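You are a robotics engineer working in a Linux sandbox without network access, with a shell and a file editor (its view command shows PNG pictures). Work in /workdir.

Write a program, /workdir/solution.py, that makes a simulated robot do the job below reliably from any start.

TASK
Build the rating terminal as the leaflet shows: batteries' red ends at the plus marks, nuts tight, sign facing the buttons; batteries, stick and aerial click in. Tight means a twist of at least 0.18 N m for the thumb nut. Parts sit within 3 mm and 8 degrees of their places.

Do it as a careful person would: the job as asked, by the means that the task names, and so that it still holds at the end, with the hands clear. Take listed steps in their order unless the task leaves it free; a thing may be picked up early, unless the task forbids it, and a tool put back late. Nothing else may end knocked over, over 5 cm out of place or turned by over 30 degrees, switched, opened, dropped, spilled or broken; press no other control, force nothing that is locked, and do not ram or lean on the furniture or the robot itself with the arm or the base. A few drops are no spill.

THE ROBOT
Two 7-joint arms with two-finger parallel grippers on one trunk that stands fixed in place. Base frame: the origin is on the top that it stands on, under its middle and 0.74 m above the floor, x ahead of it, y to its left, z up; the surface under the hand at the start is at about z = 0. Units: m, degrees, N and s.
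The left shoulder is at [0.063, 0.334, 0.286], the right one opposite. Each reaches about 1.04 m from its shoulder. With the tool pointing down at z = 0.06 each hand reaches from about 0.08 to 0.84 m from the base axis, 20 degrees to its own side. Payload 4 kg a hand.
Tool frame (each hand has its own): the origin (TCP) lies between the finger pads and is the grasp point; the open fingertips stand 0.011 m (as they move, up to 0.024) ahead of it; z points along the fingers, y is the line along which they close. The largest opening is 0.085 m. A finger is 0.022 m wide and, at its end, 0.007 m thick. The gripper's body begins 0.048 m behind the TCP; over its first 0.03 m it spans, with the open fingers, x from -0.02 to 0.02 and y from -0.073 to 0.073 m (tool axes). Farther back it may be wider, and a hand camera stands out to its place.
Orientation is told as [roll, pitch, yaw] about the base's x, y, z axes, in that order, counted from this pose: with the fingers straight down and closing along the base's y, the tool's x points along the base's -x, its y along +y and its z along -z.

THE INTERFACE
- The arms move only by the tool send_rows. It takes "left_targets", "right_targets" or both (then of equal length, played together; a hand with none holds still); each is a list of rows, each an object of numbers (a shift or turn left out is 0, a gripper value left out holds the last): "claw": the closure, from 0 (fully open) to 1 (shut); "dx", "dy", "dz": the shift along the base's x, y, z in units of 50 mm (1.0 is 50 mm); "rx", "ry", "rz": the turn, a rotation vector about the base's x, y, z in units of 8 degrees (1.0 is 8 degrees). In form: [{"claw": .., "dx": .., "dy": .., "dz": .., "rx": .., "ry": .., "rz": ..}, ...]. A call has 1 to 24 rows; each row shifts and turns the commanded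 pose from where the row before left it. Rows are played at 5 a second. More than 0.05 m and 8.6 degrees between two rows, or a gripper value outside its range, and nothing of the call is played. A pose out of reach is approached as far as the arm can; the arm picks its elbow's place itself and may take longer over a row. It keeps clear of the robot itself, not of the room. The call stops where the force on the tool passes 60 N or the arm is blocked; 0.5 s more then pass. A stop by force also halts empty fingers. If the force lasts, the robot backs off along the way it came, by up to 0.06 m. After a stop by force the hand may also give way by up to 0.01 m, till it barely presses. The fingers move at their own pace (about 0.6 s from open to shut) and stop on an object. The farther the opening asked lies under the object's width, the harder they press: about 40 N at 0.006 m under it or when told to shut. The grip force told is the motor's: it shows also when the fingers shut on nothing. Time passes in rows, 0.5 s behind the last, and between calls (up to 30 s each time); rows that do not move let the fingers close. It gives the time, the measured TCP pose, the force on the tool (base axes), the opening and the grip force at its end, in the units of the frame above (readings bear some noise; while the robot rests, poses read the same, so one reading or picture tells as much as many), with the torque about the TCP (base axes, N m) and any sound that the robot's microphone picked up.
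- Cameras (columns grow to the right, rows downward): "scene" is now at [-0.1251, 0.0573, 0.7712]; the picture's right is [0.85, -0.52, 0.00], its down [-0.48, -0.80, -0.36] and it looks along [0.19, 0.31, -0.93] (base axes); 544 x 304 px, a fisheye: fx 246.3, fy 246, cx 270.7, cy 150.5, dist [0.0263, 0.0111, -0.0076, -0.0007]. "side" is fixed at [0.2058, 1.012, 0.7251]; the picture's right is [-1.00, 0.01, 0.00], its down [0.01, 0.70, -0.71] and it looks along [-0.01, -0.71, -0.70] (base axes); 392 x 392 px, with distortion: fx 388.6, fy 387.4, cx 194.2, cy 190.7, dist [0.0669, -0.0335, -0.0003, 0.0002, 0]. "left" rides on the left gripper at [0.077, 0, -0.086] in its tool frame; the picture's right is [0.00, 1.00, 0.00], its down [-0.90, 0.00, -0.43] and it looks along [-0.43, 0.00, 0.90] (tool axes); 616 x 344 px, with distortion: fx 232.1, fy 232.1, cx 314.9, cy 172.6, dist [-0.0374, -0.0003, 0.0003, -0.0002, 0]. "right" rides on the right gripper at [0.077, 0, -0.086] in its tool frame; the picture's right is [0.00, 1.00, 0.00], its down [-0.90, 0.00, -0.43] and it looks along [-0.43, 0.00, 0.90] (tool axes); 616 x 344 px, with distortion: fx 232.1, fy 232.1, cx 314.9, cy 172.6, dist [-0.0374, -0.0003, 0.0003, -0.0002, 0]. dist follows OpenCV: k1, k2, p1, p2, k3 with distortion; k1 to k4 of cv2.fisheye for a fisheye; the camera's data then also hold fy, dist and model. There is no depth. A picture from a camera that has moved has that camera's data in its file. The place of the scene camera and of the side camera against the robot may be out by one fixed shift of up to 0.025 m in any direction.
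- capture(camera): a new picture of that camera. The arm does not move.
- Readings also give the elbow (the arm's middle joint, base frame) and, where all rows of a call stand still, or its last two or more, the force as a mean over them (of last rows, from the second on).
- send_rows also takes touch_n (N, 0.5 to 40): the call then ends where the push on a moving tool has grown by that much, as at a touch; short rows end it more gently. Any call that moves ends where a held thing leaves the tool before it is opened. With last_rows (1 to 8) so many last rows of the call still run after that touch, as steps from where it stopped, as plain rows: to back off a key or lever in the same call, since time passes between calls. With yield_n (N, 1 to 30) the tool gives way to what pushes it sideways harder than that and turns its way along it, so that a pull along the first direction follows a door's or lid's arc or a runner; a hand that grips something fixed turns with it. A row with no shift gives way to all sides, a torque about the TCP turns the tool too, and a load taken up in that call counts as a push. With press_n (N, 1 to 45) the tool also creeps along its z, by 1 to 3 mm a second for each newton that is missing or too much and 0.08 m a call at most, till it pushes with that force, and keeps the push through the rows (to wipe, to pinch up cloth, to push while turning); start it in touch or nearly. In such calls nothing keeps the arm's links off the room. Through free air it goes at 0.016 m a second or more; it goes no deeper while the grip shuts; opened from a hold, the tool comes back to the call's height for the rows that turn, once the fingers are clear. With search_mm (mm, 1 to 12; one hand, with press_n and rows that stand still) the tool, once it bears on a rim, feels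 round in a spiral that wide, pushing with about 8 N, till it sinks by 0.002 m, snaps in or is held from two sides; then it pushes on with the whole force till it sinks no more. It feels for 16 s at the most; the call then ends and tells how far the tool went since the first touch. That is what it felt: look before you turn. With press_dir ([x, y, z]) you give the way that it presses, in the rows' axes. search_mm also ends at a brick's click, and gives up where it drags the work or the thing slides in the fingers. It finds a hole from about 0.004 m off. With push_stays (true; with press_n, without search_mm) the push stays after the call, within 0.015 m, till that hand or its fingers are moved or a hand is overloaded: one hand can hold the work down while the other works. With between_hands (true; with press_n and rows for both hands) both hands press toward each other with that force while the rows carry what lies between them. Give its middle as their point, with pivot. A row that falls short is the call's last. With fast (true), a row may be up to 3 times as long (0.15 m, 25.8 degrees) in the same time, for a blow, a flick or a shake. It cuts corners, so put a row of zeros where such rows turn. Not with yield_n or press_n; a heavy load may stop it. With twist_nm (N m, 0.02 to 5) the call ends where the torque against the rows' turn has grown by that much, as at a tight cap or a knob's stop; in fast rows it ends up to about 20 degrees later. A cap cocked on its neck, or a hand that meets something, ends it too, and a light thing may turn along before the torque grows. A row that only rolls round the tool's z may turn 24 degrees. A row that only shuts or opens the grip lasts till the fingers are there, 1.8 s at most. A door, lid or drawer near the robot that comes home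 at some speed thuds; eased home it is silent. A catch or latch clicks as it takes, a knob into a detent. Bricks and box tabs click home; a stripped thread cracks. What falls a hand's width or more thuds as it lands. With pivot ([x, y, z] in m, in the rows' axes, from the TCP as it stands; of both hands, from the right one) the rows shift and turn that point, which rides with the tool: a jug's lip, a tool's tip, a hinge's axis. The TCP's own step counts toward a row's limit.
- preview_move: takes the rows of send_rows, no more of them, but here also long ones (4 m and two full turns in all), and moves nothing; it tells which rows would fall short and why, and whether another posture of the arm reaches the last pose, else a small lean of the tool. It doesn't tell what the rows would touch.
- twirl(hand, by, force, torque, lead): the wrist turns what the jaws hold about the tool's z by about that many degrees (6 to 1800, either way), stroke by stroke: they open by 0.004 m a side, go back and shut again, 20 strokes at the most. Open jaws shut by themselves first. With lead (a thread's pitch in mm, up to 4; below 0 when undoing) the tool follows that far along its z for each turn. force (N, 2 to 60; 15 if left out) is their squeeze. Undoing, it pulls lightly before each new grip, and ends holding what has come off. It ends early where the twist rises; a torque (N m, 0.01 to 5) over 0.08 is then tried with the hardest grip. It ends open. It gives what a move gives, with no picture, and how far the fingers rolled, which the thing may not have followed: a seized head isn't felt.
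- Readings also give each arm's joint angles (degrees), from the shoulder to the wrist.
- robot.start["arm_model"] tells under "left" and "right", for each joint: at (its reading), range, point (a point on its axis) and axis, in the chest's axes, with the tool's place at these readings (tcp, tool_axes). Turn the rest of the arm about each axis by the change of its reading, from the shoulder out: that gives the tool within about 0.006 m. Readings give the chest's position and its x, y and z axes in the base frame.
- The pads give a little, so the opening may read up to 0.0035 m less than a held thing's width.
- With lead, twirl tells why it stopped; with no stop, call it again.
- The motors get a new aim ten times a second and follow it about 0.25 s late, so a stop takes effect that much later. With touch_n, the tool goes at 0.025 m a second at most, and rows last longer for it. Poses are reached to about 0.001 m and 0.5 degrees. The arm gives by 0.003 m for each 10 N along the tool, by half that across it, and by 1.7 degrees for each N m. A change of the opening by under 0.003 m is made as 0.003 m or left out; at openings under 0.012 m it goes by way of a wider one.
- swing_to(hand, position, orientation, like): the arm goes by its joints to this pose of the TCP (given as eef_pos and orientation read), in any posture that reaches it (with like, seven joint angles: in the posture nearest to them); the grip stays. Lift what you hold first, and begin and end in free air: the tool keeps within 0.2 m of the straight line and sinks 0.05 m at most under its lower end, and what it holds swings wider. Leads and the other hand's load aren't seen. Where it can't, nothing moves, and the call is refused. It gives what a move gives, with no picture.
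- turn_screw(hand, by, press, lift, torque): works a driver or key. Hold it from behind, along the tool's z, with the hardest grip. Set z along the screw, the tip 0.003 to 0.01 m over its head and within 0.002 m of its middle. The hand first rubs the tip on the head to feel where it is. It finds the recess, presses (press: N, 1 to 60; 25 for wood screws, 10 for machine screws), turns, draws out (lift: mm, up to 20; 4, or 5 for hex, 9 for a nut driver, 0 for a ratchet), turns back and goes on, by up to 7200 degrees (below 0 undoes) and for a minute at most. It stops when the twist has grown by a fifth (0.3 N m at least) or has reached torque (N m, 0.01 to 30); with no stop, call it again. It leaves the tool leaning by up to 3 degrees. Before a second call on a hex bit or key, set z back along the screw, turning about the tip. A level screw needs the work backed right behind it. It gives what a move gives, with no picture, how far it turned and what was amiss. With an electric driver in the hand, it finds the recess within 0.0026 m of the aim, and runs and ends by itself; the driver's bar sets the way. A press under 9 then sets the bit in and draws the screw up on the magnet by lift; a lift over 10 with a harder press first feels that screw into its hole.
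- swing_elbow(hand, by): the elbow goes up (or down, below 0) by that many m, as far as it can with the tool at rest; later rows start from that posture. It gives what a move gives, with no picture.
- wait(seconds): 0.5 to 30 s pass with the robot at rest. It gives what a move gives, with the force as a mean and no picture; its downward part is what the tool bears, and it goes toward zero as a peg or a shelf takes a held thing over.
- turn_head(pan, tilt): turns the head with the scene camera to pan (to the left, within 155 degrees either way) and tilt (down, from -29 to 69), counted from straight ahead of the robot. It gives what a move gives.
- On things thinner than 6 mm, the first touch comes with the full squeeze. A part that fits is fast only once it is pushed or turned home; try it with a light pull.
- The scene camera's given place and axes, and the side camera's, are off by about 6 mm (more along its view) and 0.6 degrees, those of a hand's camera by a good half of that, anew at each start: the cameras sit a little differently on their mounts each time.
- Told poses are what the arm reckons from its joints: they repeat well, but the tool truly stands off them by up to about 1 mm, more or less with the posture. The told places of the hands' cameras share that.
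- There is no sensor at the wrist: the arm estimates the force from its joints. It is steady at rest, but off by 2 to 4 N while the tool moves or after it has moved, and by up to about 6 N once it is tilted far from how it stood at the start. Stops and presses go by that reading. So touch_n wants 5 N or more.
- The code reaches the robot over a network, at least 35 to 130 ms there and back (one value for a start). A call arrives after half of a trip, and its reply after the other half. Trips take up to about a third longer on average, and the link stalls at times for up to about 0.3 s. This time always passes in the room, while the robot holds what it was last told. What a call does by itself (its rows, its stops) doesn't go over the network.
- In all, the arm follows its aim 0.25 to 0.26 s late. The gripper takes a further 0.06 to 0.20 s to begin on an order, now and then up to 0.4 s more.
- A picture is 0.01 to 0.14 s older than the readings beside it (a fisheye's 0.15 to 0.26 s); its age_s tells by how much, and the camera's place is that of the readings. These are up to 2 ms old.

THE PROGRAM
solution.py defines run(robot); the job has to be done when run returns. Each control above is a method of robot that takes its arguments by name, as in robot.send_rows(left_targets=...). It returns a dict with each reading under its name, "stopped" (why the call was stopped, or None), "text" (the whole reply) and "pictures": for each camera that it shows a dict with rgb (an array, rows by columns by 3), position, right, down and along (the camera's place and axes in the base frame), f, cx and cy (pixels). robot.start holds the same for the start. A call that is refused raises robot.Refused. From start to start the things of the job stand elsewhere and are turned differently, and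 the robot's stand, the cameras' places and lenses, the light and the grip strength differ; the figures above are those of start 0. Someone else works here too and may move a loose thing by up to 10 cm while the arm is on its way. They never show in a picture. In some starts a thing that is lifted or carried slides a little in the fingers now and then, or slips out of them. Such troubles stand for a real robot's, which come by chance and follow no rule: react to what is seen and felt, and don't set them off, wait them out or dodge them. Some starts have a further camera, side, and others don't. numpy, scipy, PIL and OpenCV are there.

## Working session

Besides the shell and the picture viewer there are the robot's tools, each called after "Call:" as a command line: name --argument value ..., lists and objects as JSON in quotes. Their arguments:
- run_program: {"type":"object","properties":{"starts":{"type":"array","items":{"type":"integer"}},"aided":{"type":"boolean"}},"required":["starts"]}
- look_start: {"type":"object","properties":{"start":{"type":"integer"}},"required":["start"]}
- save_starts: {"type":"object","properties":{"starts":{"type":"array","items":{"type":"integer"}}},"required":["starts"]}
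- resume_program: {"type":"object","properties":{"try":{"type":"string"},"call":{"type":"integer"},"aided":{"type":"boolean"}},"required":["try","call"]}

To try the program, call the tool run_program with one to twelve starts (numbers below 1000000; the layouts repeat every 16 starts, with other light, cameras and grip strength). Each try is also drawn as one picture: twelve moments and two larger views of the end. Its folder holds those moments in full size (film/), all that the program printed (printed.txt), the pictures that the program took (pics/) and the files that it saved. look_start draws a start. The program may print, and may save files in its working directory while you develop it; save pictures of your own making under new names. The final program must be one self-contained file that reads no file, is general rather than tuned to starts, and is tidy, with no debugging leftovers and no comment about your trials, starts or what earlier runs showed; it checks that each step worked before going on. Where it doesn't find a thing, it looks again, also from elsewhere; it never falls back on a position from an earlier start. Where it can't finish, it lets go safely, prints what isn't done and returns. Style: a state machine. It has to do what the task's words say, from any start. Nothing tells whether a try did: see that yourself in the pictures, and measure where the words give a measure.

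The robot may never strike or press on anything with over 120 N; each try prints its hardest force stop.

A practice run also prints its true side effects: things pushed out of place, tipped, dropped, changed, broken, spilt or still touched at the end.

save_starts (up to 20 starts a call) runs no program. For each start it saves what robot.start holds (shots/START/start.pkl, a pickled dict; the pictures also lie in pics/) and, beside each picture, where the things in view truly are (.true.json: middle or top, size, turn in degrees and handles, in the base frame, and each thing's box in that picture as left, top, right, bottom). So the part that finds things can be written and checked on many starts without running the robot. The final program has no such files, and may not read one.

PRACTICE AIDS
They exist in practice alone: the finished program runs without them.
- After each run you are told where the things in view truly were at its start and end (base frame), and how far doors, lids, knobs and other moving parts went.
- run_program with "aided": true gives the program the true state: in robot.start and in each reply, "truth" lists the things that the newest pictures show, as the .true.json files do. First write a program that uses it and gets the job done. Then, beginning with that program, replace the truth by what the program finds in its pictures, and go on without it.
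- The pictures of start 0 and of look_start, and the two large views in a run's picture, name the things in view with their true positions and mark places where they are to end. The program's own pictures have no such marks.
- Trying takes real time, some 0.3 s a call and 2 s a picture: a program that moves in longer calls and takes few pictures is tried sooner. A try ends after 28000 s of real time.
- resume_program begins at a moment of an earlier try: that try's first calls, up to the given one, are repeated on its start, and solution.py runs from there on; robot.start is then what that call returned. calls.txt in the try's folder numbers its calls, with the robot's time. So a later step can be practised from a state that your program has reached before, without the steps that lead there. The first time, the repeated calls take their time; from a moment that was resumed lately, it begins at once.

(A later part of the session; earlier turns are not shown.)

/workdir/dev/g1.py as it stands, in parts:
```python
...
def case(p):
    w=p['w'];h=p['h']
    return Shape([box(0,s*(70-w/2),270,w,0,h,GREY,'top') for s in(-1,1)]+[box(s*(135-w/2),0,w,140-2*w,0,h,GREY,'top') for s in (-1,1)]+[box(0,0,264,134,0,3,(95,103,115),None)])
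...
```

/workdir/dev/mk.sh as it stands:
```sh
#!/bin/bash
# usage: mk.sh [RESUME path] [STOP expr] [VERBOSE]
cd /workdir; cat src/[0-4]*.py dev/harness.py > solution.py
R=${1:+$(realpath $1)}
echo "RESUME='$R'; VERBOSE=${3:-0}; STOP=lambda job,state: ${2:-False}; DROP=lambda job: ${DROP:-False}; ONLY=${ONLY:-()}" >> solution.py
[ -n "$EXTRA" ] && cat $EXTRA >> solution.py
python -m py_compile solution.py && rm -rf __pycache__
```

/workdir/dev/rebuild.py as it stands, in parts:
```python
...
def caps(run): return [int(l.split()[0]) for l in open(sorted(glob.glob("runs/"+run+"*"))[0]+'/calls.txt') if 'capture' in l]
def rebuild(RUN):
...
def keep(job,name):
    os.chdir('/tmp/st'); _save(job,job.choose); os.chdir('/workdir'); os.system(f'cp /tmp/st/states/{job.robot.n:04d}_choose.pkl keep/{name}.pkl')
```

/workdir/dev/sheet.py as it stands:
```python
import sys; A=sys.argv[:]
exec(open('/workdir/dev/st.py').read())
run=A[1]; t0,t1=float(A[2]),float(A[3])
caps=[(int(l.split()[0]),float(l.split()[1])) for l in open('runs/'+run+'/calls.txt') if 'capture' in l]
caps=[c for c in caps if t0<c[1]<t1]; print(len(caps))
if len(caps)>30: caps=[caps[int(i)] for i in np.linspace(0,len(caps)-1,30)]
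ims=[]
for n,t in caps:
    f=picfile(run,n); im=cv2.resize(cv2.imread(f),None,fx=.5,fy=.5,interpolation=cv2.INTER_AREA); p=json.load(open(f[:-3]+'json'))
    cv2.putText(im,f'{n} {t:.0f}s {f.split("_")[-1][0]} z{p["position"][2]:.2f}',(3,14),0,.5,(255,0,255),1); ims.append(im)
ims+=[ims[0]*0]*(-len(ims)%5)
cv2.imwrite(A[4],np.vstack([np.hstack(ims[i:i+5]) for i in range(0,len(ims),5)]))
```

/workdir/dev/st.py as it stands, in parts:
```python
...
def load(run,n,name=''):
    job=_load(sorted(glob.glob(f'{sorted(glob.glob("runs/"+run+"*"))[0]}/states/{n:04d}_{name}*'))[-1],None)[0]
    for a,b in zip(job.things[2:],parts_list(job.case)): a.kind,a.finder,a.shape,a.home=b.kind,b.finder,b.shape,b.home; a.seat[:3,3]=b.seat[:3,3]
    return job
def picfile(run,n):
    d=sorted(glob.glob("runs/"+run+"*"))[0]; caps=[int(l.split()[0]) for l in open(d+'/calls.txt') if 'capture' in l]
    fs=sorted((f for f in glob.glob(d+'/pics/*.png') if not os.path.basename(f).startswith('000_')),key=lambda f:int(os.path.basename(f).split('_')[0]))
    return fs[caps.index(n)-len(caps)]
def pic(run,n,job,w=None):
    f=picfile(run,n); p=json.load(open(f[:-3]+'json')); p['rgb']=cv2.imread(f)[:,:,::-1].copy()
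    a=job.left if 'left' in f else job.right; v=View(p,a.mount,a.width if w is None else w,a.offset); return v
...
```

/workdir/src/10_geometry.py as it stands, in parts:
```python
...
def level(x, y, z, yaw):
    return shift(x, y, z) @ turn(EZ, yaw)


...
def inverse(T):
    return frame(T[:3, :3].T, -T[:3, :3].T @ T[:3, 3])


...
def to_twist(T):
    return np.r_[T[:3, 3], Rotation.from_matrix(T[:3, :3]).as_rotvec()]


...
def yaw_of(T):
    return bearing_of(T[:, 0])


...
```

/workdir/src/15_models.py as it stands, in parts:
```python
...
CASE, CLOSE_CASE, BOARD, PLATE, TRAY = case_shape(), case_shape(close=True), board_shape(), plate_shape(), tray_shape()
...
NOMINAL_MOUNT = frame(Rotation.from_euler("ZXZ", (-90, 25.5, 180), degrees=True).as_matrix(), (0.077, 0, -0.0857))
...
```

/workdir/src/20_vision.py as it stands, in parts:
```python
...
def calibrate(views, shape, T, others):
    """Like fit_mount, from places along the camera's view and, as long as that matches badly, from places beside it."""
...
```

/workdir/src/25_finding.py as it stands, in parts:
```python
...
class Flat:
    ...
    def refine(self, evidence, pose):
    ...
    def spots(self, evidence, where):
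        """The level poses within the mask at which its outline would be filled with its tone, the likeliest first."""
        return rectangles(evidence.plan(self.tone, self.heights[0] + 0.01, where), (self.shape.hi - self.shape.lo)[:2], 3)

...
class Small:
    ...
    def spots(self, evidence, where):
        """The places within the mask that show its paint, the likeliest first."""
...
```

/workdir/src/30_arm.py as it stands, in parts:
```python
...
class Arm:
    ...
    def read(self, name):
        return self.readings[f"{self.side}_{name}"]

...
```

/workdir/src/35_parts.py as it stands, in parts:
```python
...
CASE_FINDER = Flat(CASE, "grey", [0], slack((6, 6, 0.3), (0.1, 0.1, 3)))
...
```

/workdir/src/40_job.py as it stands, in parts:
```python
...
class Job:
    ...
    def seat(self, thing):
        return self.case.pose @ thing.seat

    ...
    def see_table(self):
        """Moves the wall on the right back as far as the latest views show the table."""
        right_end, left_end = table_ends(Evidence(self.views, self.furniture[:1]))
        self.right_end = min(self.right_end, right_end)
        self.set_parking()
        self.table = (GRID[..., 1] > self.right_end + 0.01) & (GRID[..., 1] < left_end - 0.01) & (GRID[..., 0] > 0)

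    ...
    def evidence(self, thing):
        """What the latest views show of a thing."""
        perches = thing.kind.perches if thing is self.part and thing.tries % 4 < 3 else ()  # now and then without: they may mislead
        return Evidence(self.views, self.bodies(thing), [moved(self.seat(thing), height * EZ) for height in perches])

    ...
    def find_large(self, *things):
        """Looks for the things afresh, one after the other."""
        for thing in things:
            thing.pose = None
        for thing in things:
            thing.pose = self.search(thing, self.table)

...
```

```bash
cd /workdir; cat > /tmp/rb.py <<'E'
exec(open('/workdir/dev/rebuild.py').read())
RUN='066_start172'
for n in caps(RUN)[:34]:
    f=picfile(RUN,n); print(n,f.split('/')[-1],np.round(json.load(open(f[:-3]+'json'))['position'],2))
E
python /tmp/rb.py; python dev/sheet.py 066_start172 0 175 v/a.png
```

```text
10 012_right.png [0.39 0.06 0.4 ]
15 017_right.png [ 0.26 -0.02  0.4 ]
18 021_right.png [ 0.39 -0.12  0.4 ]
21 024_right.png [ 0.44 -0.18  0.4 ]
29 033_left.png [0.39 0.66 0.4 ]
32 037_left.png [0.39 0.45 0.4 ]
37 043_left.png [0.39 0.24 0.4 ]
42 049_left.png [0.24 0.16 0.4 ]
50 059_left.png [0.27 0.26 0.22]
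54 064_left.png [0.34 0.29 0.23]
58 069_left.png [0.33 0.41 0.23]
64 076_left.png [0.25 0.43 0.23]
74 089_right.png [0.31 0.22 0.23]
78 093_right.png [0.32 0.35 0.23]
82 098_right.png [0.2  0.38 0.22]
88 105_right.png [0.15 0.27 0.23]
92 110_right.png [0.26 0.02 0.21]
95 113_right.png [ 0.31 -0.04  0.17]
102 121_right.png [ 0.31 -0.04  0.11]
105 124_right.png [ 0.31 -0.04  0.16]
108 128_right.png [0.25 0.31 0.16]
111 131_right.png [0.24 0.31 0.14]
126 148_right.png [ 0.55 -0.05  0.21]
129 151_right.png [0.51 0.02 0.17]
136 158_right.png [0.51 0.01 0.12]
139 162_right.png [0.51 0.01 0.17]
142 165_right.png [0.18 0.31 0.16]
145 168_right.png [0.18 0.31 0.14]
160 185_right.png [0.48 0.2  0.21]
163 188_right.png [0.5  0.12 0.16]
170 196_right.png [0.5  0.12 0.11]
173 199_right.png [0.5  0.12 0.16]
176 202_right.png [0.49 0.19 0.14]
186 213_right.png [0.57 0.19 0.21]
22
```

View /workdir/v/a.png

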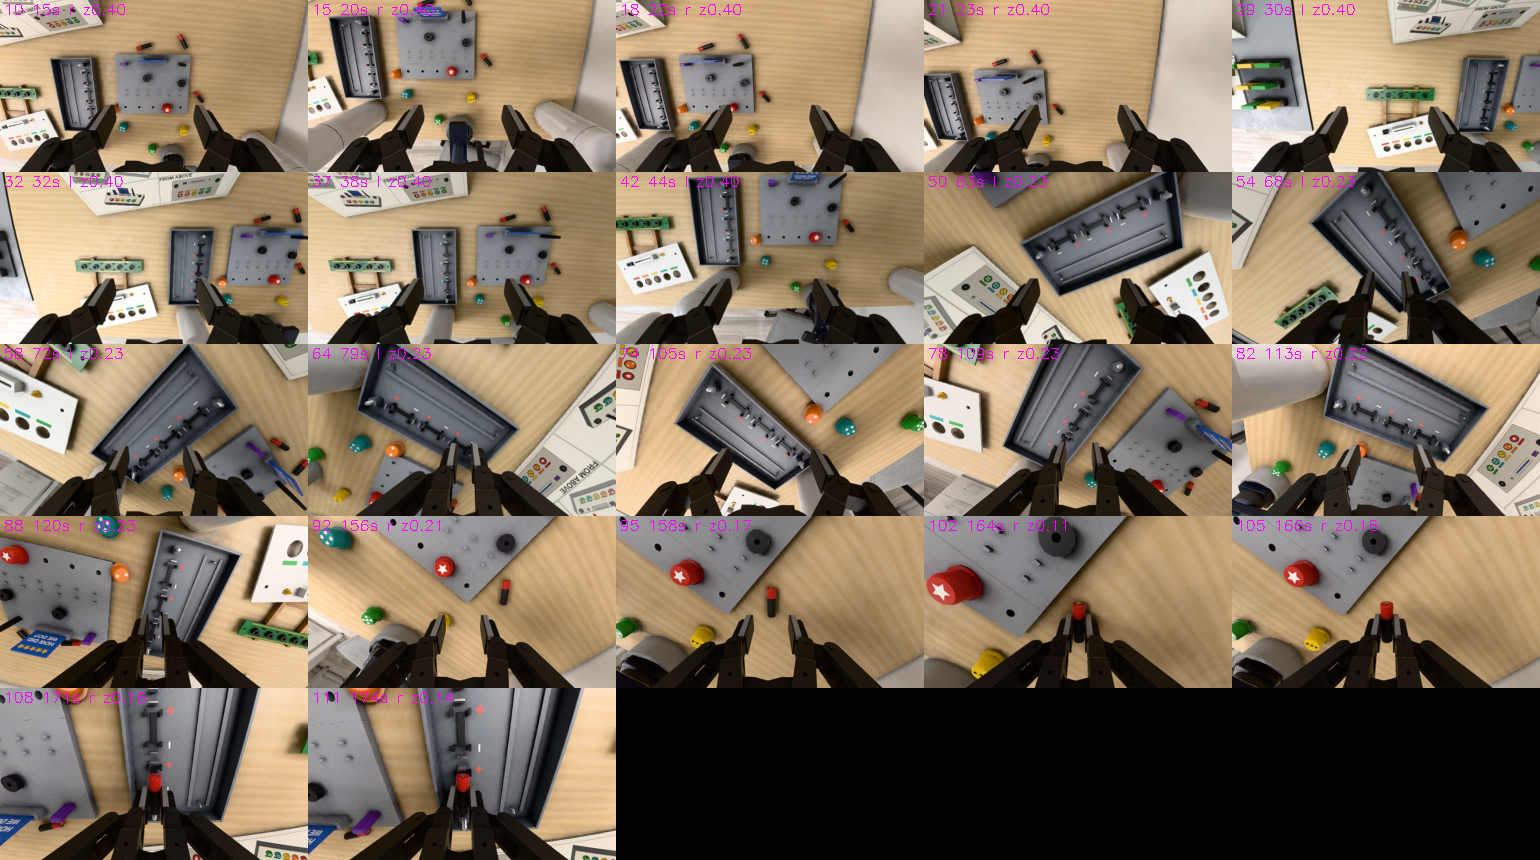

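```bash
cd /workdir; sed -n 1,386p src/25_finding.py | sed -n 1,215p
```

```text
# --------------------------------------------------------------------------- finding things

CELL = 0.004
GRID = np.stack(np.meshgrid(np.arange(-0.06, 0.7, CELL), np.arange(-0.8, 1.12, CELL), [0.0], indexing="ij"), -1)[:, :, 0]


def lookup(image, pixels, outside):
    pixels = np.asarray(pixels, np.float32)
    return cv2.remap(image, pixels[..., 0], pixels[..., 1], cv2.INTER_LINEAR, borderValue=outside)


class Evidence:
    """What some views show beyond the bodies that are known already; hints are poses in which the thing sought is hard to see."""

    def __init__(self, views, known, hints=()):
        self.views, self.known, self.hints = views, known, hints
        self.depths, self.expected, self.maps = [], [], {}
        for view in views:
            rows, columns = view.rgb.shape[:2]
            pixels = np.stack(np.meshgrid(np.arange(0.5, columns, 2), np.arange(0.5, rows, 2)), -1)
            bodies, rays = known + view.hiding, view.rays(pixels.reshape(-1, 2))
            depth, colour, owner = cast(bodies, view.eye, rays)
            height = np.where(owner < 0, 0, view.eye[2] + np.minimum(depth, 9) * rays[:, 2]).reshape(pixels.shape[:2])
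            depth[np.isin(owner, unseen(bodies))] = 0
            depth = cv2.erode(depth.reshape(pixels.shape[:2]).astype(np.float32), np.ones((2, 2), np.uint8))
            self.depths.append(cv2.resize(depth, (columns, rows), interpolation=cv2.INTER_NEAREST))
            self.expected.append(tones(colour.reshape(*pixels.shape[:2], 3).astype(np.float32)))
            self.expected[-1]["black"][np.hypot(*np.gradient(height)) > 0.3 * MM] = 1  # a side may be in deep shade

    def map(self, tone):
        """For each view: 1 where it has the tone unexpectedly, -1 where it lacks it, 0 where that tells nothing."""
        if tone not in self.maps:
            self.maps[tone] = []
            for index, (view, expected) in enumerate(zip(self.views, self.expected)):
                usual = cv2.resize(cv2.dilate(expected[tone], np.ones((3, 3), np.uint8)), view.rgb.shape[1::-1])
                printed = 0.7 * view.tones["white"] if tone in HUES else 0
                if tone == "green":  # on the green board, the green button shows by its white stars
                    usual *= 1 - cv2.dilate(np.clip(3 * self.map("white")[index], 0, 1), np.ones((11, 11), np.uint8))
                if tone == "blue":  # the sign's print blurs to all sorts of colours
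                    printed = np.maximum(printed, 1.1 * cv2.dilate(view.tones[tone], np.ones((17, 17), np.uint8)) * view.tones["any"])
                self.maps[tone].append(np.minimum(2 * view.tones[tone] - 1 + printed, 1 - usual).astype(np.float32))
        return self.maps[tone]

    def ballots(self, points, tone):
        """For each view: whether it sees the points, and its vote (-1 to 1) for the tone there."""
        for view, depth, image in zip(self.views, self.depths, self.map(tone)):
            pixels = view.project(points)
            seen = lookup(depth, pixels, 0) > 0.985 * lengths(points - view.eye) - 2 * MM
            yield seen, lookup(image, pixels, 0) * seen

    def votes(self, points, tone):
        """The sum of the views' votes for this tone at each point, and how many see the point."""
        seen, votes = zip(np.zeros((2, *points.shape[:-1])), *self.ballots(points, tone))
        return np.sum(votes, 0), np.sum(seen, 0)

    def plan(self, tone, z, where):
        """The votes for a tone over the table's grid at height z, within a mask."""
        rows, columns = (slice(hits.min(), hits.max() + 1) for hits in np.nonzero(where))
        total, count = self.votes(GRID[rows, columns] + z * EZ, tone)
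        plan = np.zeros(where.shape, np.float32)
        plan[rows, columns] = total / (count + 0.5)
        return plan * where

    def backing(self, shape, poses):
        """For each pose of a small shape: how well (-1 to 1) the views show its paints, and by how many pixels."""
        total, whole = np.zeros((2, len(poses)))
        for tone, points, areas, shows in shape.tinted:
            world = points @ poses[:, :3, :3].transpose(0, 2, 1) + poses[:, None, :3, 3]
            for view, (seen, votes) in zip(self.views, self.ballots(world, tone)):
                eyes = np.einsum("nij,ni->nj", poses[:, :3, :3], view.eye - poses[:, :3, 3])
                facing = np.maximum(eyes @ areas.T - (points * areas).sum(1), 0) * shows[(eyes @ BEARINGS.T).argmax(1)]
                pixels = facing * view.f[0] ** 2 / lengths(view.eye - world) ** 3
                total, whole = total + (pixels * votes).sum(1), whole + (pixels * seen).sum(1)
        return total / (whole + 20), total

    def cover(self, shape, T):
        """Like backing, for one pose but pixel by pixel."""
        total = whole = 0
        for index, view in enumerate(self.views):
            corners = view.project(carry(T, shape.corners))
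            (u0, v0), (u1, v1) = np.clip([corners.min(0), corners.max(0) + 1], 0, view.rgb.shape[1::-1]).astype(int)
            u, v = (axis.ravel() for axis in np.meshgrid(np.arange(u0, u1), np.arange(v0, v1)))
            depth, colour, owner = cast([(shape, T)], view.eye, view.rays(np.c_[u, v]))
            seen = (owner == 0) & (self.depths[index][v, u] > 0.985 * depth - 2 * MM)
            for tone, *_ in shape.tinted:
                painted = seen & (lengths(unit(colour) - unit(PAINTS[tone])) < 1e-3)
                total, whole = total + self.map(tone)[index][v, u] @ painted, whole + painted.sum()
        return total / (whole + 20), total

    def around(self, point, count=3):
        """The same, from the nearest views that have the point in plain sight."""
        sights = sorted((length(point - view.eye), index) for index, view in enumerate(self.views)
                        if lookup(self.depths[index], view.project(point[None, None]), 0) > 0 and view.inside(view.project(point), 12))
        part = copy.copy(self)
        part.views, part.depths, part.expected = ([items[index] for _, index in sights[:count]]
                                                  for items in (self.views, self.depths, self.expected))
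        part.maps = {}
        return part


def table_ends(evidence):
    """How far along y the table's wood is seen to go, to the right and to the left."""
    total, count = evidence.votes(GRID[15:165:3], "any")
    bare = (total < 0).sum(0) > 0.15 * (count > 0).sum(0) + 1
    y = GRID[0, :, 1]
    return y[~bare & (y < -0.3)].max(initial=y[0]), y[~bare & (y > 0.65)].min(initial=y[-1])


def rectangles(plan, size, count):
    """The likeliest level poses (x, y, yaw up to a half turn) of a rectangle of votes that has others around it."""
    reach = int(np.hypot(*size) / 2 / CELL) + 6
    offsets = np.stack(np.meshgrid(*[np.arange(-reach, reach + 1) * CELL] * 2, [0.0], indexing="ij"), -1)[:, :, 0]
    yaws, scores = np.arange(0, 180, 3.0), []
    for yaw in yaws:
        beyond = (np.abs(carry(turn(EZ, -yaw), offsets)[..., :2]) - np.divide(size, 2)).max(-1)
        inside, rim = ramp(-beyond, 0, CELL / 2), np.clip(-beyond / CELL, -1, 1) * (np.abs(beyond) < 4 * CELL)
        scores.append(cv2.filter2D(plan, -1, inside / inside.sum() / 2 + rim / np.abs(rim).sum(), borderType=cv2.BORDER_CONSTANT))
    scores = np.array(scores)
    for _ in range(count):
        k, i, j = np.unravel_index(scores.argmax(), scores.shape)
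        if scores[k, i, j] > 0.35:
            yield level(*GRID[i, j], yaws[k])
        scores[np.abs(wrap(2 * (yaws - yaws[k]))) < 30, max(i - 5, 0):i + 6, max(j - 5, 0):j + 6] = 0


def find_leaflet(evidence, where):
    """The pose of the leaflet's stand, by the straight foot of its sheet."""
    plan = evidence.plan("any", 0, where & (GRID[..., 0] > 0.36))
    plan = np.clip(2.5 * plan + 1.1, -1, 1) * (np.abs(plan) > 0.01)
    for spot in rectangles(plan, (0.43, 0.044), 1):
        return spot @ turn(EZ, 180 * (spot[0, 1] < 0)) @ shift(0, -0.024, 0)
    return None


def trace_leaflet(views, pose, others):
    """The pose of the leaflet's stand, refined by the edges of its sheet."""
    sheet, quality = fit(views, SHEET, pose @ turn(EX, SHEET_SLOPE), others, slack((15, 10, 0.5), (1, 0.2, 3)),
                         (14, 12, 10, 8, 6, 5, 4, 3, 3, 2, 2, 1.5), pose)
    return level(*sheet[:2, 3], 0, yaw_of(sheet)) if quality > 0.55 else pose


def trace_held(view, shape, expected, others, leeway, pinch):
    """The pose of a part in the fingers and the share of its edges that match; it may have turned or slid down in them."""
    def painted(T):
        return evidence.cover(shape, T)[1]

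    evidence = Evidence([view], others)
    pose, quality = refit([view], shape, expected, others, leeway, pinch)
    slid = max((moved(expected, -drop * MM * EZ) for drop in range(0, 45, 4)), key=painted)
    if quality < 0.65 or painted(slid) > 1.15 * painted(pose) + 20:
        for start in [expected] + [slid] * (apart(slid, expected)[0] > 5 * MM):
            other, better = refit([view], shape, start, others, slack((3, 0.6, 3), (4, 12, 4)), pinch)
            differs = lengths(view.project(carry(other, shape.corners)) - view.project(carry(pose, shape.corners))).max() > 4
            margin = 0 if painted(other) > 1.15 * painted(pose) + 20 else 0.15
            if differs and better > max(quality + margin, 0.7) and painted(other) >= painted(pose):
                pose, quality = other, better
    return pose, quality


def levels(bodies, spot):
    """The heights that something could rest on around a spot."""
    eye = np.r_[spot[:2], 1.0]
    points = np.concatenate([[spot], ring(spot, 0.012, 0.012)[0], ring(spot, 0.024, 0.024)[0]])
    rays = unit(points - eye)
    heights = np.round(1 + cast(bodies, eye, rays)[0] * rays[:, 2], 3)
    values, counts = np.unique(heights[heights < 0.06], return_counts=True)
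    return values[np.argsort(-counts)[:2]] if len(values) else [0.0]


def resting(shape, attitude, spot, z):
    """The pose with this attitude that has the shape's brightest part over spot and its lowest point at z."""
    origin = np.r_[spot[:2], 0] - carry(attitude, shape.tinted[-1][1].mean(0))
    return moved(attitude, np.r_[origin[:2], z - carry(attitude, shape.corners)[:, 2].min()])


class Flat:
    """How a large flat thing is found: by its tone, at one of the heights, within a leeway.

    A thing whose pattern repeats along its length with some pitch is also tried one step to either side.
    Small things that usually stand on it, given as contents with their poses, speak for a pose that has them in view.
    """

    def __init__(self, shape, tone, heights, leeway, pitch=0, contents=()):
        self.shape, self.tone, self.heights, self.leeway, self.contents = shape, tone, heights, leeway, contents
        self.steps = sorted({-pitch, 0, pitch})

    def refine(self, evidence, pose):
        views = evidence.around(carry(pose, self.shape.middle)).views or evidence.views[-2:]
        if any(view.mount is NOMINAL_MOUNT for view in views):  # the views do not agree while their camera's place is not known
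            fits = [fit([view], self.shape, pose, evidence.known, slack((6, 6, 4), (0.5, 0.5, 3)), (12, 10, 8, 6, 5, 4, 3, 3, 2, 2, 1.5))
                    for view in views]
            fits = [(moved(T, (pose[2, 3] - T[2, 3]) * EZ), quality - 0.15) for T, quality in fits]
        else:
            fits = [fit(views, self.shape, pose @ shift(step, 0, 0), evidence.known, self.leeway, (8, 6, 5, 4, 3, 3, 2, 2, 1.5))
                    for step in self.steps]
        pose, quality = max(fits, key=lambda found: found[1])
        return pose, quality + sum(0.1 * max(evidence.backing(shape, [pose] @ home)[0][0], 0) for shape, home in self.contents)

    def near(self, evidence, pose):
        """Its pose if it is about where it was, else None."""
        pose, quality = self.refine(evidence, pose)
        return pose if quality > 0.55 else None

    def spots(self, evidence, where):
        """The level poses within the mask at which its outline would be filled with its tone, the likeliest first."""
        return rectangles(evidence.plan(self.tone, self.heights[0] + 0.01, where), (self.shape.hi - self.shape.lo)[:2], 3)

    def find(self, evidence, where):
        """Its pose if it lies within the mask, else None."""
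        best, pose = 0.4, None
        for spot in self.spots(evidence, where):
            for z, flip in itertools.product(self.heights, (0, 180)):
                T, quality = self.refine(evidence, spot @ level(0, 0, z, flip))
```

```bash
cd /workdir; sed -n 1,301p src/20_vision.py
```

```text
# --------------------------------------------------------------------------- pictures

HUES = {"red": (0, 15, 0.5), "orange": (27, 12, 0.66), "yellow": (53, 13, 0.64), "green": (124, 39, 0.2),
        "teal": (182, 19, 0.4), "blue": (223, 17, 0.38), "purple": (297, 47, 0.3)}  # hue, spread, least saturation


def ramp(x, middle, spread):
    return np.clip(0.5 + (x - middle) / (2 * spread), 0, 1)


def evened(rgb):
    """The picture with the colour cast and the exposure that make the table's wood look as usual."""
    hue, saturation, value = np.moveaxis(cv2.cvtColor(rgb[::4, ::4].copy(), cv2.COLOR_RGB2HSV), -1, 0)
    wood = rgb[::4, ::4][(hue > 20) & (hue < 55) & (saturation > 0.22) & (saturation < 0.6) & (value > 70)]
    if len(wood) < 400:
        return rgb
    gains = (WOOD / np.median(wood, 0)).astype(np.float32)
    return rgb * gains.mean() * (gains / gains.mean()) ** 0.7


def tones(rgb):
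    """For each tone, how much of it each pixel has (0 to 1)."""
    hue, saturation, value = np.moveaxis(cv2.cvtColor(rgb, cv2.COLOR_RGB2HSV), -1, 0)
    chroma = saturation * value
    despite_sheen = saturation + np.maximum(chroma - 95, 0) / 250
    shares = {}
    for name, (middle, spread, least) in HUES.items():
        vivid = ramp(chroma, 75 * least + 6, 8)
        if name == "purple":  # it gets very dark between the fingers
            vivid = np.maximum(vivid, ramp(chroma, 10, 4) * ramp(saturation, 0.65, 0.1))
        shares[name] = ramp(-np.abs(wrap(hue - middle)), -spread, 3) * vivid
        if name in ("orange", "yellow"):  # shaded wood in their glow looks like them, but paler
            purest = cv2.dilate(cv2.blur(np.minimum(despite_sheen, 1) * shares[name], (3, 3)), np.ones((21, 21), np.uint8))
            least = np.maximum(least, (purest - 0.13) * ramp(-value, -185, 20))
        shares[name] *= ramp(despite_sheen, least, 0.07)
    shares["wood"] = ramp(-np.abs(hue - 38), -24, 4) * ramp(saturation, 0.2, 0.07)
    pale = shares["wood"] * ramp(-saturation, -0.6, 0.05)
    hues, weights = (cv2.blur(image, (81, 81)) + image.mean() / 2 + 1e-6 for image in (hue * pale, pale))
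    glare = shares["wood"] * ramp(hue - hues / weights, 3.5, 1.5) * ramp(value, 195, 15)  # yellow paint in it is as pale as the wood
    shares["yellow"] = np.maximum(shares["yellow"], glare * cv2.dilate(cv2.blur(shares["yellow"], (3, 3)), np.ones((41, 41), np.uint8)))
    plain = ramp(-chroma, -42, 10)
    around = cv2.morphologyEx(value, cv2.MORPH_CLOSE, np.ones((61, 61), np.uint8))
    shares["black"] = plain * ramp(-value / np.clip(around, 80, 150), -0.6, 0.15)
    shares["white"] = ramp(-saturation, -0.22, 0.07) * ramp(value, 172, 22)
    shares["grey"] = (1 - shares["wood"]) * (1 - shares["white"]) * (1 - shares["green"])
    shares["any"] = 1 - shares["wood"]
    return shares


class View:
    """A hand camera's picture, with the tool's pose and the grip's opening at that moment."""

    def __init__(self, picture, mount, width, offset=(0, 0, 0)):
        self.rgb = picture["rgb"].astype(np.float32)
        self.f = np.array([picture["f"], picture.get("fy", picture["f"])])
        self.centre = np.array([picture["cx"], picture["cy"]])
        self.dist = np.r_[picture.get("dist", []), np.zeros(5)][:5]
        told = np.column_stack([picture["right"], picture["down"], picture["along"]])
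        self.told = frame(Rotation.from_matrix(told).as_matrix(), picture["position"]) @ inverse(NOMINAL_MOUNT)
        self.mount, self.width, self.offset = mount, width, offset
        self.fingers, self.in_the_way = finger_shape(width), []

    def tones(self):
        return tones(evened(cv2.GaussianBlur(self.rgb, (0, 0), 0.7)))

    @property
    def tool(self):
        return moved(self.told, self.offset)

    @property
    def hiding(self):
        return [(self.fingers, self.tool)] + self.in_the_way

    @property
    def camera(self):
        return self.tool @ self.mount

    @property
    def eye(self):
        return self.camera[:3, 3]

    def warp(self, xy):
        k1, k2, p1, p2, k3 = self.dist
        x, y = xy[..., 0], xy[..., 1]
        rr = np.minimum(x * x + y * y, 4.0)
        gain = 1 + rr * (k1 + rr * (k2 + rr * k3))
        return np.stack([x * gain + 2 * p1 * x * y + p2 * (rr + 2 * x * x),
                         y * gain + p1 * (rr + 2 * y * y) + 2 * p2 * x * y], -1)

    def project(self, points):
        q = carry(inverse(self.camera), points)
        pixels = self.warp(q[..., :2] / np.maximum(q[..., 2:], 1e-4)) * self.f + self.centre
        return np.where(q[..., 2:] > 0.01, pixels, -1e3)

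    def rays(self, pixels):
        target = (np.asarray(pixels, float) - self.centre) / self.f
        xy = target.copy()
        for _ in range(7):
            xy += target - self.warp(xy)
        return unit(np.concatenate([xy, np.ones_like(xy[..., :1])], -1)) @ self.camera[:3, :3].T

    def inside(self, pixels, margin):
        return np.all((pixels > margin) & (pixels < np.array(self.rgb.shape[1::-1]) - 1 - margin), -1)

    def sample(self, pixels):
        pixels = np.asarray(pixels, np.float32)
        return cv2.remap(self.rgb, pixels[..., 0], pixels[..., 1], cv2.INTER_CUBIC, borderMode=cv2.BORDER_REPLICATE)


def unshaded(colours, paints):
    """Rows of colours with most of the light and shade of each row's paint taken out."""
    return colours - 0.8 * (colours * paints[:, None]).sum(2, keepdims=True) * paints[:, None]


class Edges:
    """The edges of a body that a view should show, and where the picture has them."""

    BESIDE = np.array([-2.2, -0.6, 0.6, 2.2])

    def __init__(self, view, shape, T, others):
        self.view, self.shape = view, shape
        eye = carry(inverse(T), view.eye)
        spacing = 2.0 ** np.round(np.log2(length(eye - shape.middle) * shape.reach ** 0.33 * 0.032))
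        points, tangents = shape.outline(eye, spacing)
        world = carry(T, points)
        pixels = view.project(world)
        along = view.project(world + 1e-4 * tangents @ T[:3, :3].T) - pixels
        sight = lengths(world - view.eye)
        keep = np.flatnonzero(view.inside(pixels, 4) & (lengths(along) * sight > 0.25e-4 * view.f[0]))
        bodies = [(shape, T)] + others
        keep = keep[cast(bodies, view.eye, unit(world[keep] - view.eye))[0] > sight[keep] - 0.4 * MM]
        normals = unit(along[keep]) @ np.array([[0, 1.0], [-1, 0]])
        beside = pixels[keep, None] + self.BESIDE[:, None] * normals[:, None]
        _, colours, owners = cast(bodies, view.eye, view.rays(beside.reshape(-1, 2)))
        colours, owners = colours.reshape(-1, 4, 3), owners.reshape(-1, 4)
        own = (owners == 0) & (shape.reach < 0.06)
        crease = own.all(1) & (lengths(unit(colours[:, 1]) - unit(colours[:, 2])) < 1e-3)
        vivid = np.ptp(colours, axis=2) * own * ~crease[:, None]
        paints = unit(colours[np.arange(len(keep)), vivid.argmax(1)]) * (vivid.max(1, keepdims=True) > 50)
        colours = unshaded(colours, paints)
        colours[crease] *= 250 / lengths(colours[crease]).max(1)[:, None, None]
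        step = colours[:, 2] - colours[:, 1]
        clutter = lengths(colours[:, 0] - colours[:, 1]) + lengths(colours[:, 3] - colours[:, 2])
        unsure = np.isin(owners, unseen(bodies)).any(1)
        good = (lengths(step) > 25) & (clutter < 0.4 * lengths(step)) & ~unsure
        self.index = keep[good]
        self.points, self.normals, self.step, self.paints = points[self.index], normals[good], step[good], paints[good]
        self.crease, self.weights = crease[good, None], np.minimum(lengths(self.step), 120) / 120
        self.found, self.strength = np.zeros((len(self.points), 2)), np.zeros(len(self.points))

    def seek(self, T, span):
        """Looks up to span pixels to either side of each edge for the matching step in colour."""
        if not len(self.points):
            return
        offsets = np.arange(-span - 2.5, span + 2.6, 0.5)
        pixels = self.view.project(carry(T, self.points))
        line = pixels[:, None] + offsets[:, None] * self.normals[:, None]
        along = 0.8 * self.normals[:, None, ::-1] * (1, -1)
        profile = unshaded((self.view.sample(line - along) + self.view.sample(line + along)) / 2, self.paints)
        slope = gaussian_filter1d(profile, 1.3, axis=1, order=1)[:, 3:-3] * 2
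        offsets, size = offsets[3:-3], lengths(slope)
        agree = self.agreement(slope)
        peak = np.zeros(size.shape, bool)
        peak[:, 1:-1] = (size[:, 1:-1] >= size[:, :-2]) & (size[:, 1:-1] > size[:, 2:])
        score = np.sqrt(np.where(self.crease, np.minimum(size, 12), size)) * agree * peak * np.exp(-0.5 * (offsets / (0.9 * span)) ** 2)
        rows, best = np.arange(len(size)), np.clip(score.argmax(1), 1, size.shape[1] - 2)
        a, b, c = (size[rows, best + k] for k in (-1, 0, 1))
        offset = offsets[best] + 0.25 * np.clip((a - c) / np.minimum(a - 2 * b + c, -1e-6), -1, 1)
        self.found = pixels + offset[:, None] * self.normals
        self.strength = np.clip((b - 2.0) / 10.0, 0, 1) * agree[rows, best] * (score[rows, best] > 0)

    def support(self, T, shifts):
        """For each shift of the body: the weight of the edges that lie on a sharp and matching step in colour."""
        if not len(self.points):
            return np.zeros(len(shifts))
        pixels = self.view.project(carry(T, self.points)[:, None] + shifts)
        before, step, after = np.diff([unshaded(self.view.sample(pixels + offset * self.normals[:, None]), self.paints)
                                       for offset in (-4.8, -1.6, 1.6, 4.8)], axis=0)
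        size = lengths(step)
        sharpness = np.clip((size - np.maximum(lengths(before), lengths(after))) / (0.5 * size + 8), 0, 1)
        return self.weights @ (sharpness * self.agreement(step))

    def agreement(self, steps):
        """For rows of steps in colour: how well they agree with the one expected at each edge."""
        return np.where(self.crease, 1.0, np.clip(0.35 + np.einsum("nkc,nc->nk", steps, unit(self.step)) / (lengths(steps) + 1e-6), 0, 1))

    def misses(self, T):
        return ((self.view.project(carry(T, self.points)) - self.found) * self.normals).sum(1)

    def slopes(self, T, about):
        """How the misses change as the body is twisted in the frame `about`."""
        world = carry(T, self.points)
        base = self.view.project(world)
        pull = np.stack([((self.view.project(world + 1e-6 * axis) - base) * self.normals).sum(1) / 1e-6
                         for axis in about[:3, :3].T], 1)
        return np.hstack([pull, np.cross(carry(inverse(about), world), pull)])

    def equations(self, T, slopes, span, tool_slack):
        """Normal equations [H | g] of the misses.

        They allow for the told tool pose and the body's seeming size to be a little off, and for glare eating into dark things.
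        """
        misses = self.misses(T)
        weights = self.strength * np.maximum(1 - (misses / (0.6 * span + 0.3)) ** 2, 0) ** 2
        of_tool = self.slopes(T, self.view.tool)
        sight = (carry(T, self.shape.middle) - self.view.eye) @ self.view.tool[:3, :3]
        glare = 0.4 * np.sign(self.step.sum(1)) * ~self.crease[:, 0]
        J = np.column_stack([of_tool * tool_slack, of_tool[:, :3] @ sight * MM / self.shape.reach, glare, slopes, misses])
        G = J.T @ (J * weights[:, None])
        return (G[8:, 8:] - G[8:, :8] @ np.linalg.solve(G[:8, :8] + np.eye(8), G[:8, 8:]))[:-1]

    def tally(self, T):
        """The weight of the edges that were found in their place, and that of all."""
        near = np.clip(1.6 - np.abs(self.misses(T)), 0, 1) * np.minimum(3 * self.strength, 1)
        return np.array([self.weights @ near, self.weights.sum()])


def slack(mm, degrees):
    """Standard deviations of a twist: mm along and degrees about x, y and z."""
    return np.r_[np.broadcast_to(mm, 3) * MM, np.radians(np.broadcast_to(degrees, 3))]


TOOL_SLACK, NO_SLACK = slack(0.25, 0.035), slack(1e-3, 1e-4)


def fit(views, shape, T, others, leeway, spans, about=None, expected=None):
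    """Refines a body's pose by its edges; gives the pose and the share of its edges that match.

    leeway is how far it may be from the expected pose, in the frame `about` (the base's axes
    at its middle by default); spans are the search widths in pixels, pass by pass.
    """
    expected = T if expected is None else expected
    about = frame(None, carry(expected, shape.middle)) if about is None else about
    tool_slack = TOOL_SLACK if len(views) > 1 else NO_SLACK
    for number, span in enumerate(spans):
        if number % 3 == 0:
            matches = [Edges(view, shape, T, others + view.hiding) for view in views]
        system = np.zeros((6, 7))
        for edges in matches:
            edges.seek(T, span)
            system += edges.equations(T, edges.slopes(T, about), span, tool_slack)
        strayed = to_twist(inverse(about) @ T @ inverse(expected) @ about)
        step = -np.linalg.solve(system[:, :6] + np.diag(leeway ** -2.0), system[:, 6] + strayed / leeway ** 2)
        T = about @ from_twist(step) @ inverse(about) @ T
    found, wanted = sum((edges.tally(T) for edges in matches), np.zeros(2))
    return T, found / (wanted + 3)


def refit(views, shape, T, others, leeway, about=None):
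    """Like fit, but where that matches badly it also starts from around the expected pose."""
    about = frame(None, carry(T, shape.middle)) if about is None else about
    spans = (6, 5, 4, 3, 3, 2, 2, 1.5)
    pose, quality = fit(views, shape, T, others, leeway, spans, about)
    wide = np.diag(leeway)[leeway * np.r_[1, 1, 1, [shape.reach] * 3] > 0.9 * MM]
    for size, twist in itertools.product((1, -1, 2, -2, 3.5, -3.5), wide):
        if quality < 0.65:
            start = about @ from_twist(size * twist) @ inverse(about) @ T
            other, better = fit(views, shape, start, others, leeway, spans, about, T)
            if better > max(quality + 0.12, 0.5):
                pose, quality = other, better
    return pose, quality


def fit_mount(views, shape, expected, others, mount):
    """Refines the camera's place on the hand by the edges of a body and of the fingers.

    Gives that place, the body's pose and the share of the edges that match.
    """
    prior = np.eye(12)
    prior[6:9, 9:] = np.cross(np.eye(3), mount[:3, 3]).T
    prior /= np.r_[slack((20, 20, 1.5), (0.1, 0.1, 20)), slack(4, 0.5)][:, None]
    T, about = expected, frame(None, expected[:3, 3])
    for span in (14, 12, 10, 9, 8, 7, 6, 5, 4, 4, 3, 3, 2, 2, 1.5, 1.5):
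        system, tally = np.zeros((12, 13)), 0
        for view in views:
            view.mount = mount
            edges = Edges(view, shape, T, others + view.hiding)
            edges.seek(T, span)
            system += edges.equations(T, np.hstack([edges.slopes(T, about), -edges.slopes(T, view.tool)]), span, TOOL_SLACK)
            fingers = Edges(view, finger_shape(view.width, matched=True), view.tool, [(shape, T)] + others)
            fingers.seek(view.tool, span)
            system[6:, 6:] += fingers.equations(view.tool, -fingers.slopes(view.tool, view.tool), span, slack(0.2, 0.3))
            tally += np.array([edges.tally(T), fingers.tally(view.tool)])
        strayed = np.r_[to_twist(inverse(about) @ T @ inverse(expected) @ about),
                        mount[:3, 3] - NOMINAL_MOUNT[:3, 3], to_twist(mount @ inverse(NOMINAL_MOUNT))[3:]]
        step = -np.linalg.solve(system[:, :12] + prior.T @ prior, system[:, 12] + prior.T @ (np.diag(prior) * strayed))
        T, mount = about @ from_twist(step[:6]) @ inverse(about) @ T, from_twist(step[6:]) @ mount
    return mount, T, (tally[:, 0] / (tally[:, 1] + 3)) @ (0.7, 0.3)


def calibrate(views, shape, T, others):
    """Like fit_mount, from places along the camera's view and, as long as that matches badly, from places beside it."""
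    def better(start):
        return max(best, fit_mount(views, shape, T, others, start), key=lambda found: found[2])

    best = fit_mount(views, shape, T, others, NOMINAL_MOUNT)
    for axis, side in itertools.product((7 * EZ, 5 * EY, 5 * EX), SIDES):
        if axis[2] or best[2] < 0.75:
            best = better(NOMINAL_MOUNT @ shift(*side * axis * MM))
    return better(best[0])
```

```bash
cd /workdir; sed -n 215,235p src/25_finding.py; cat > /tmp/rb.py <<'E'
exec(open('/workdir/dev/rebuild.py').read())
RUN='066_start172'
job=load('054_start134',int(os.path.basename(sorted(glob.glob('runs/054_start134/states/*survey*'))[0])[:4]),'survey'); C=caps(RUN)
def P(n,w):
    v=pic(RUN,n,job,w); v.side='left' if 'left' in picfile(RUN,n) else 'right'; v.in_the_way=[]; return v
print(job.left.mount is NOMINAL_MOUNT, np.abs(job.left.mount-NOMINAL_MOUNT).max())
for nominal in (0,1):
    if nominal: job.left.mount=job.right.mount=NOMINAL_MOUNT
    job.views=[P(n,.085) for n in C[:8]]
    job.right_end=-.39; job.see_table(); job.find_large(job.tray,job.case,job.board,job.plate)
    print(nominal,job.case.centre*1e3,yaw_of(job.case.pose))
    ev=job.evidence(job.case)
    for spot in CASE_FINDER.spots(ev,job.table):
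        for flip in (0,180):
            T,q=CASE_FINDER.refine(ev,spot@level(0,0,0,flip)); print('  ',spot[:2,3]*1e3,round(yaw_of(spot)),flip,T[:2,3]*1e3,round(yaw_of(T),1),round(q,2))
    views=[P(n,w) for n,w in zip(C[8:12],(.085,.03,.06,.015))]
    m,pose,q=calibrate(views,CASE,job.case.pose,job.furniture); print(pose[:3,3]*1e3,q,to_twist(inverse(NOMINAL_MOUNT)@m)*1e3)
E
python /tmp/rb.py
```

```text
                T, quality = self.refine(evidence, spot @ level(0, 0, z, flip))
                if quality > best:
                    best, pose = quality, T
            if best > 0.55:
                break
        return pose


Finding = collections.namedtuple("Finding", "score merit usual pose")


class Small:
    """How a small painted thing is found.

    rests are the ways it can lie: (axis, degrees about it, how usual that is, mm that it sinks into a hole).
    A pose that is hinted at counts as more than usual, by the factor trust.
    """

    def __init__(self, shape, rests, trust=1.15):
        self.shape, self.trust = shape, trust
        self.ways = [(turn(EZ, yaw) @ turn(axis, degrees), usual, sum(sunk) * MM) for axis, degrees, usual, *sunk in rests
False 0.0
0 [280.61 342.34  21.75] 179.69017293335685
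   [256. 352.] 0 0 [256.66 349.02] -0.3 0.26
   [256. 352.] 0 180 [256.87 349.84] 179.5 0.25
   [232. 352.] 0 0 [234.08 349.07] -0.3 0.22
   [232. 352.] 0 180 [234.32 351.41] 179.8 0.22
   [280. 348.] 177 0 [280.62 342.34] 179.7 0.48
   [280. 348.] 177 180 [280.95 345.11] -2.5 0.24
[283.48 340.8    0.12] 0.5559510469743569 [ 1.6  -0.25 -0.88 -2.6   1.26 -0.5 ]
1 [257.03 343.1   22.  ] 179.66354354216529
   [256. 352.] 0 0 [257.06 342.52] -0.4 0.31
   [256. 352.] 0 180 [257.12 343.1 ] 179.7 0.69
   [232. 352.] 0 0 [233.36 346.45] -2.6 0.16
   [232. 352.] 0 180 [234.8  343.45] 179.5 0.39
   [280. 348.] 177 0 [279.59 343.22] 179.5 0.43
   [280. 348.] 177 180 [280.71 342.4 ] -0.3 0.21
[256.48 340.87   0.51] 0.8492508984033295 [ 1.7  -0.41 -0.82 -3.72  0.43 -0.41]
```

```bash
cd /workdir; sed -i "s/^    def P(n,w):/    job.left.mount=job.right.mount=NOMINAL_MOUNT\n    def P(n,w):/" dev/rebuild.py; cat > /tmp/rb.py <<'E'
exec(open('/workdir/dev/rebuild.py').read())
job=rebuild('066_start172')
print(job.case.centre)
for t in job.parts[:6]: t.fitted=True; t.pose=job.seat(t)
y=job.parts[6]; print(y.name); y.pose=None; y.last_seen=np.array([.17,.23,.1]); y.tries=1
job.part=y; job.arm=job.left; job.held=None; job.robot.n=343; job.views=[]
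keep(job,'172_343')
E
python /tmp/rb.py; bash dev/mk.sh keep/172_343.pkl "job.parts[6].fitted"
```

```text
left 0.849233197137425
right 0.8619616396373209
[0.26 0.34 0.02]
yellow button
```

Call:
resume_program --try "066_start172" --call 343

```text
start 172: the program ran to its end; ended at 852 s after 269 calls; force stops 0; side effects: none; picture: runs/067_start172/film.png
truly, at the start (base frame, m): terminal case middle [0.255, 0.341, 0.022], turned 180.0 degrees; switch board middle [0.265, 0.623, 0.02], turned -91.0 degrees; face plate middle [0.097, 0.599, 0.024], turned -75.0 degrees; one-star button middle [0.215, 0.025, 0.02], turned -90.0 degrees; two-star button middle [0.205, 0.217, 0.015], turned -27.0 degrees; three-star button middle [0.121, -0.041, 0.015], turned 144.0 degrees; four-star button middle [0.135, 0.187, 0.015], turned -16.0 degrees; five-star button middle [0.035, 0.079, 0.015], turned -98.0 degrees; counter sign middle [0.38, 0.075, 0.05], turned -90.0 degrees; battery middle [0.253, -0.09, 0.007], turned 42.0 degrees; battery middle [0.425, 0.103, 0.007], turned 106.0 degrees; battery middle [0.441, -0.023, 0.007], turned 30.0 degrees; thumb nut middle [0.323, 0.095, 0.019], turned 21.0 degrees; thumb nut middle [0.306, -0.022, 0.019], turned 116.0 degrees; memory stick middle [0.37, 0.165, 0.025], turned -90.0 degrees; aerial middle [0.37, -0.015, 0.052], turned -90.0 degrees
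truly, at the end (base frame, m): terminal case middle [0.256, 0.341, 0.022], turned 180.0 degrees; switch board middle [0.256, 0.376, 0.018], turned 0.0 degrees; face plate middle [0.097, 0.599, 0.024], turned -75.0 degrees; one-star button middle [0.34, 0.375, 0.032], turned -31.0 degrees; two-star button middle [0.298, 0.376, 0.032], turned -95.0 degrees; three-star button middle [0.256, 0.376, 0.032], turned 2.0 degrees; four-star button middle [0.135, 0.187, 0.015], turned -16.0 degrees; five-star button middle [0.035, 0.079, 0.015], turned -98.0 degrees; counter sign middle [0.38, 0.075, 0.05], turned -90.0 degrees; battery middle [0.322, 0.305, 0.019], turned 178.0 degrees; battery middle [0.188, 0.306, 0.019], turned 178.0 degrees; battery middle [0.255, 0.305, 0.019], turned 179.0 degrees; thumb nut middle [0.323, 0.095, 0.019], turned 21.0 degrees; thumb nut middle [0.306, -0.022, 0.019], turned 116.0 degrees; memory stick middle [0.37, 0.165, 0.025], turned -90.0 degrees; aerial middle [0.37, -0.015, 0.052], turned -90.0 degrees
fitted 7 time 851.9
```

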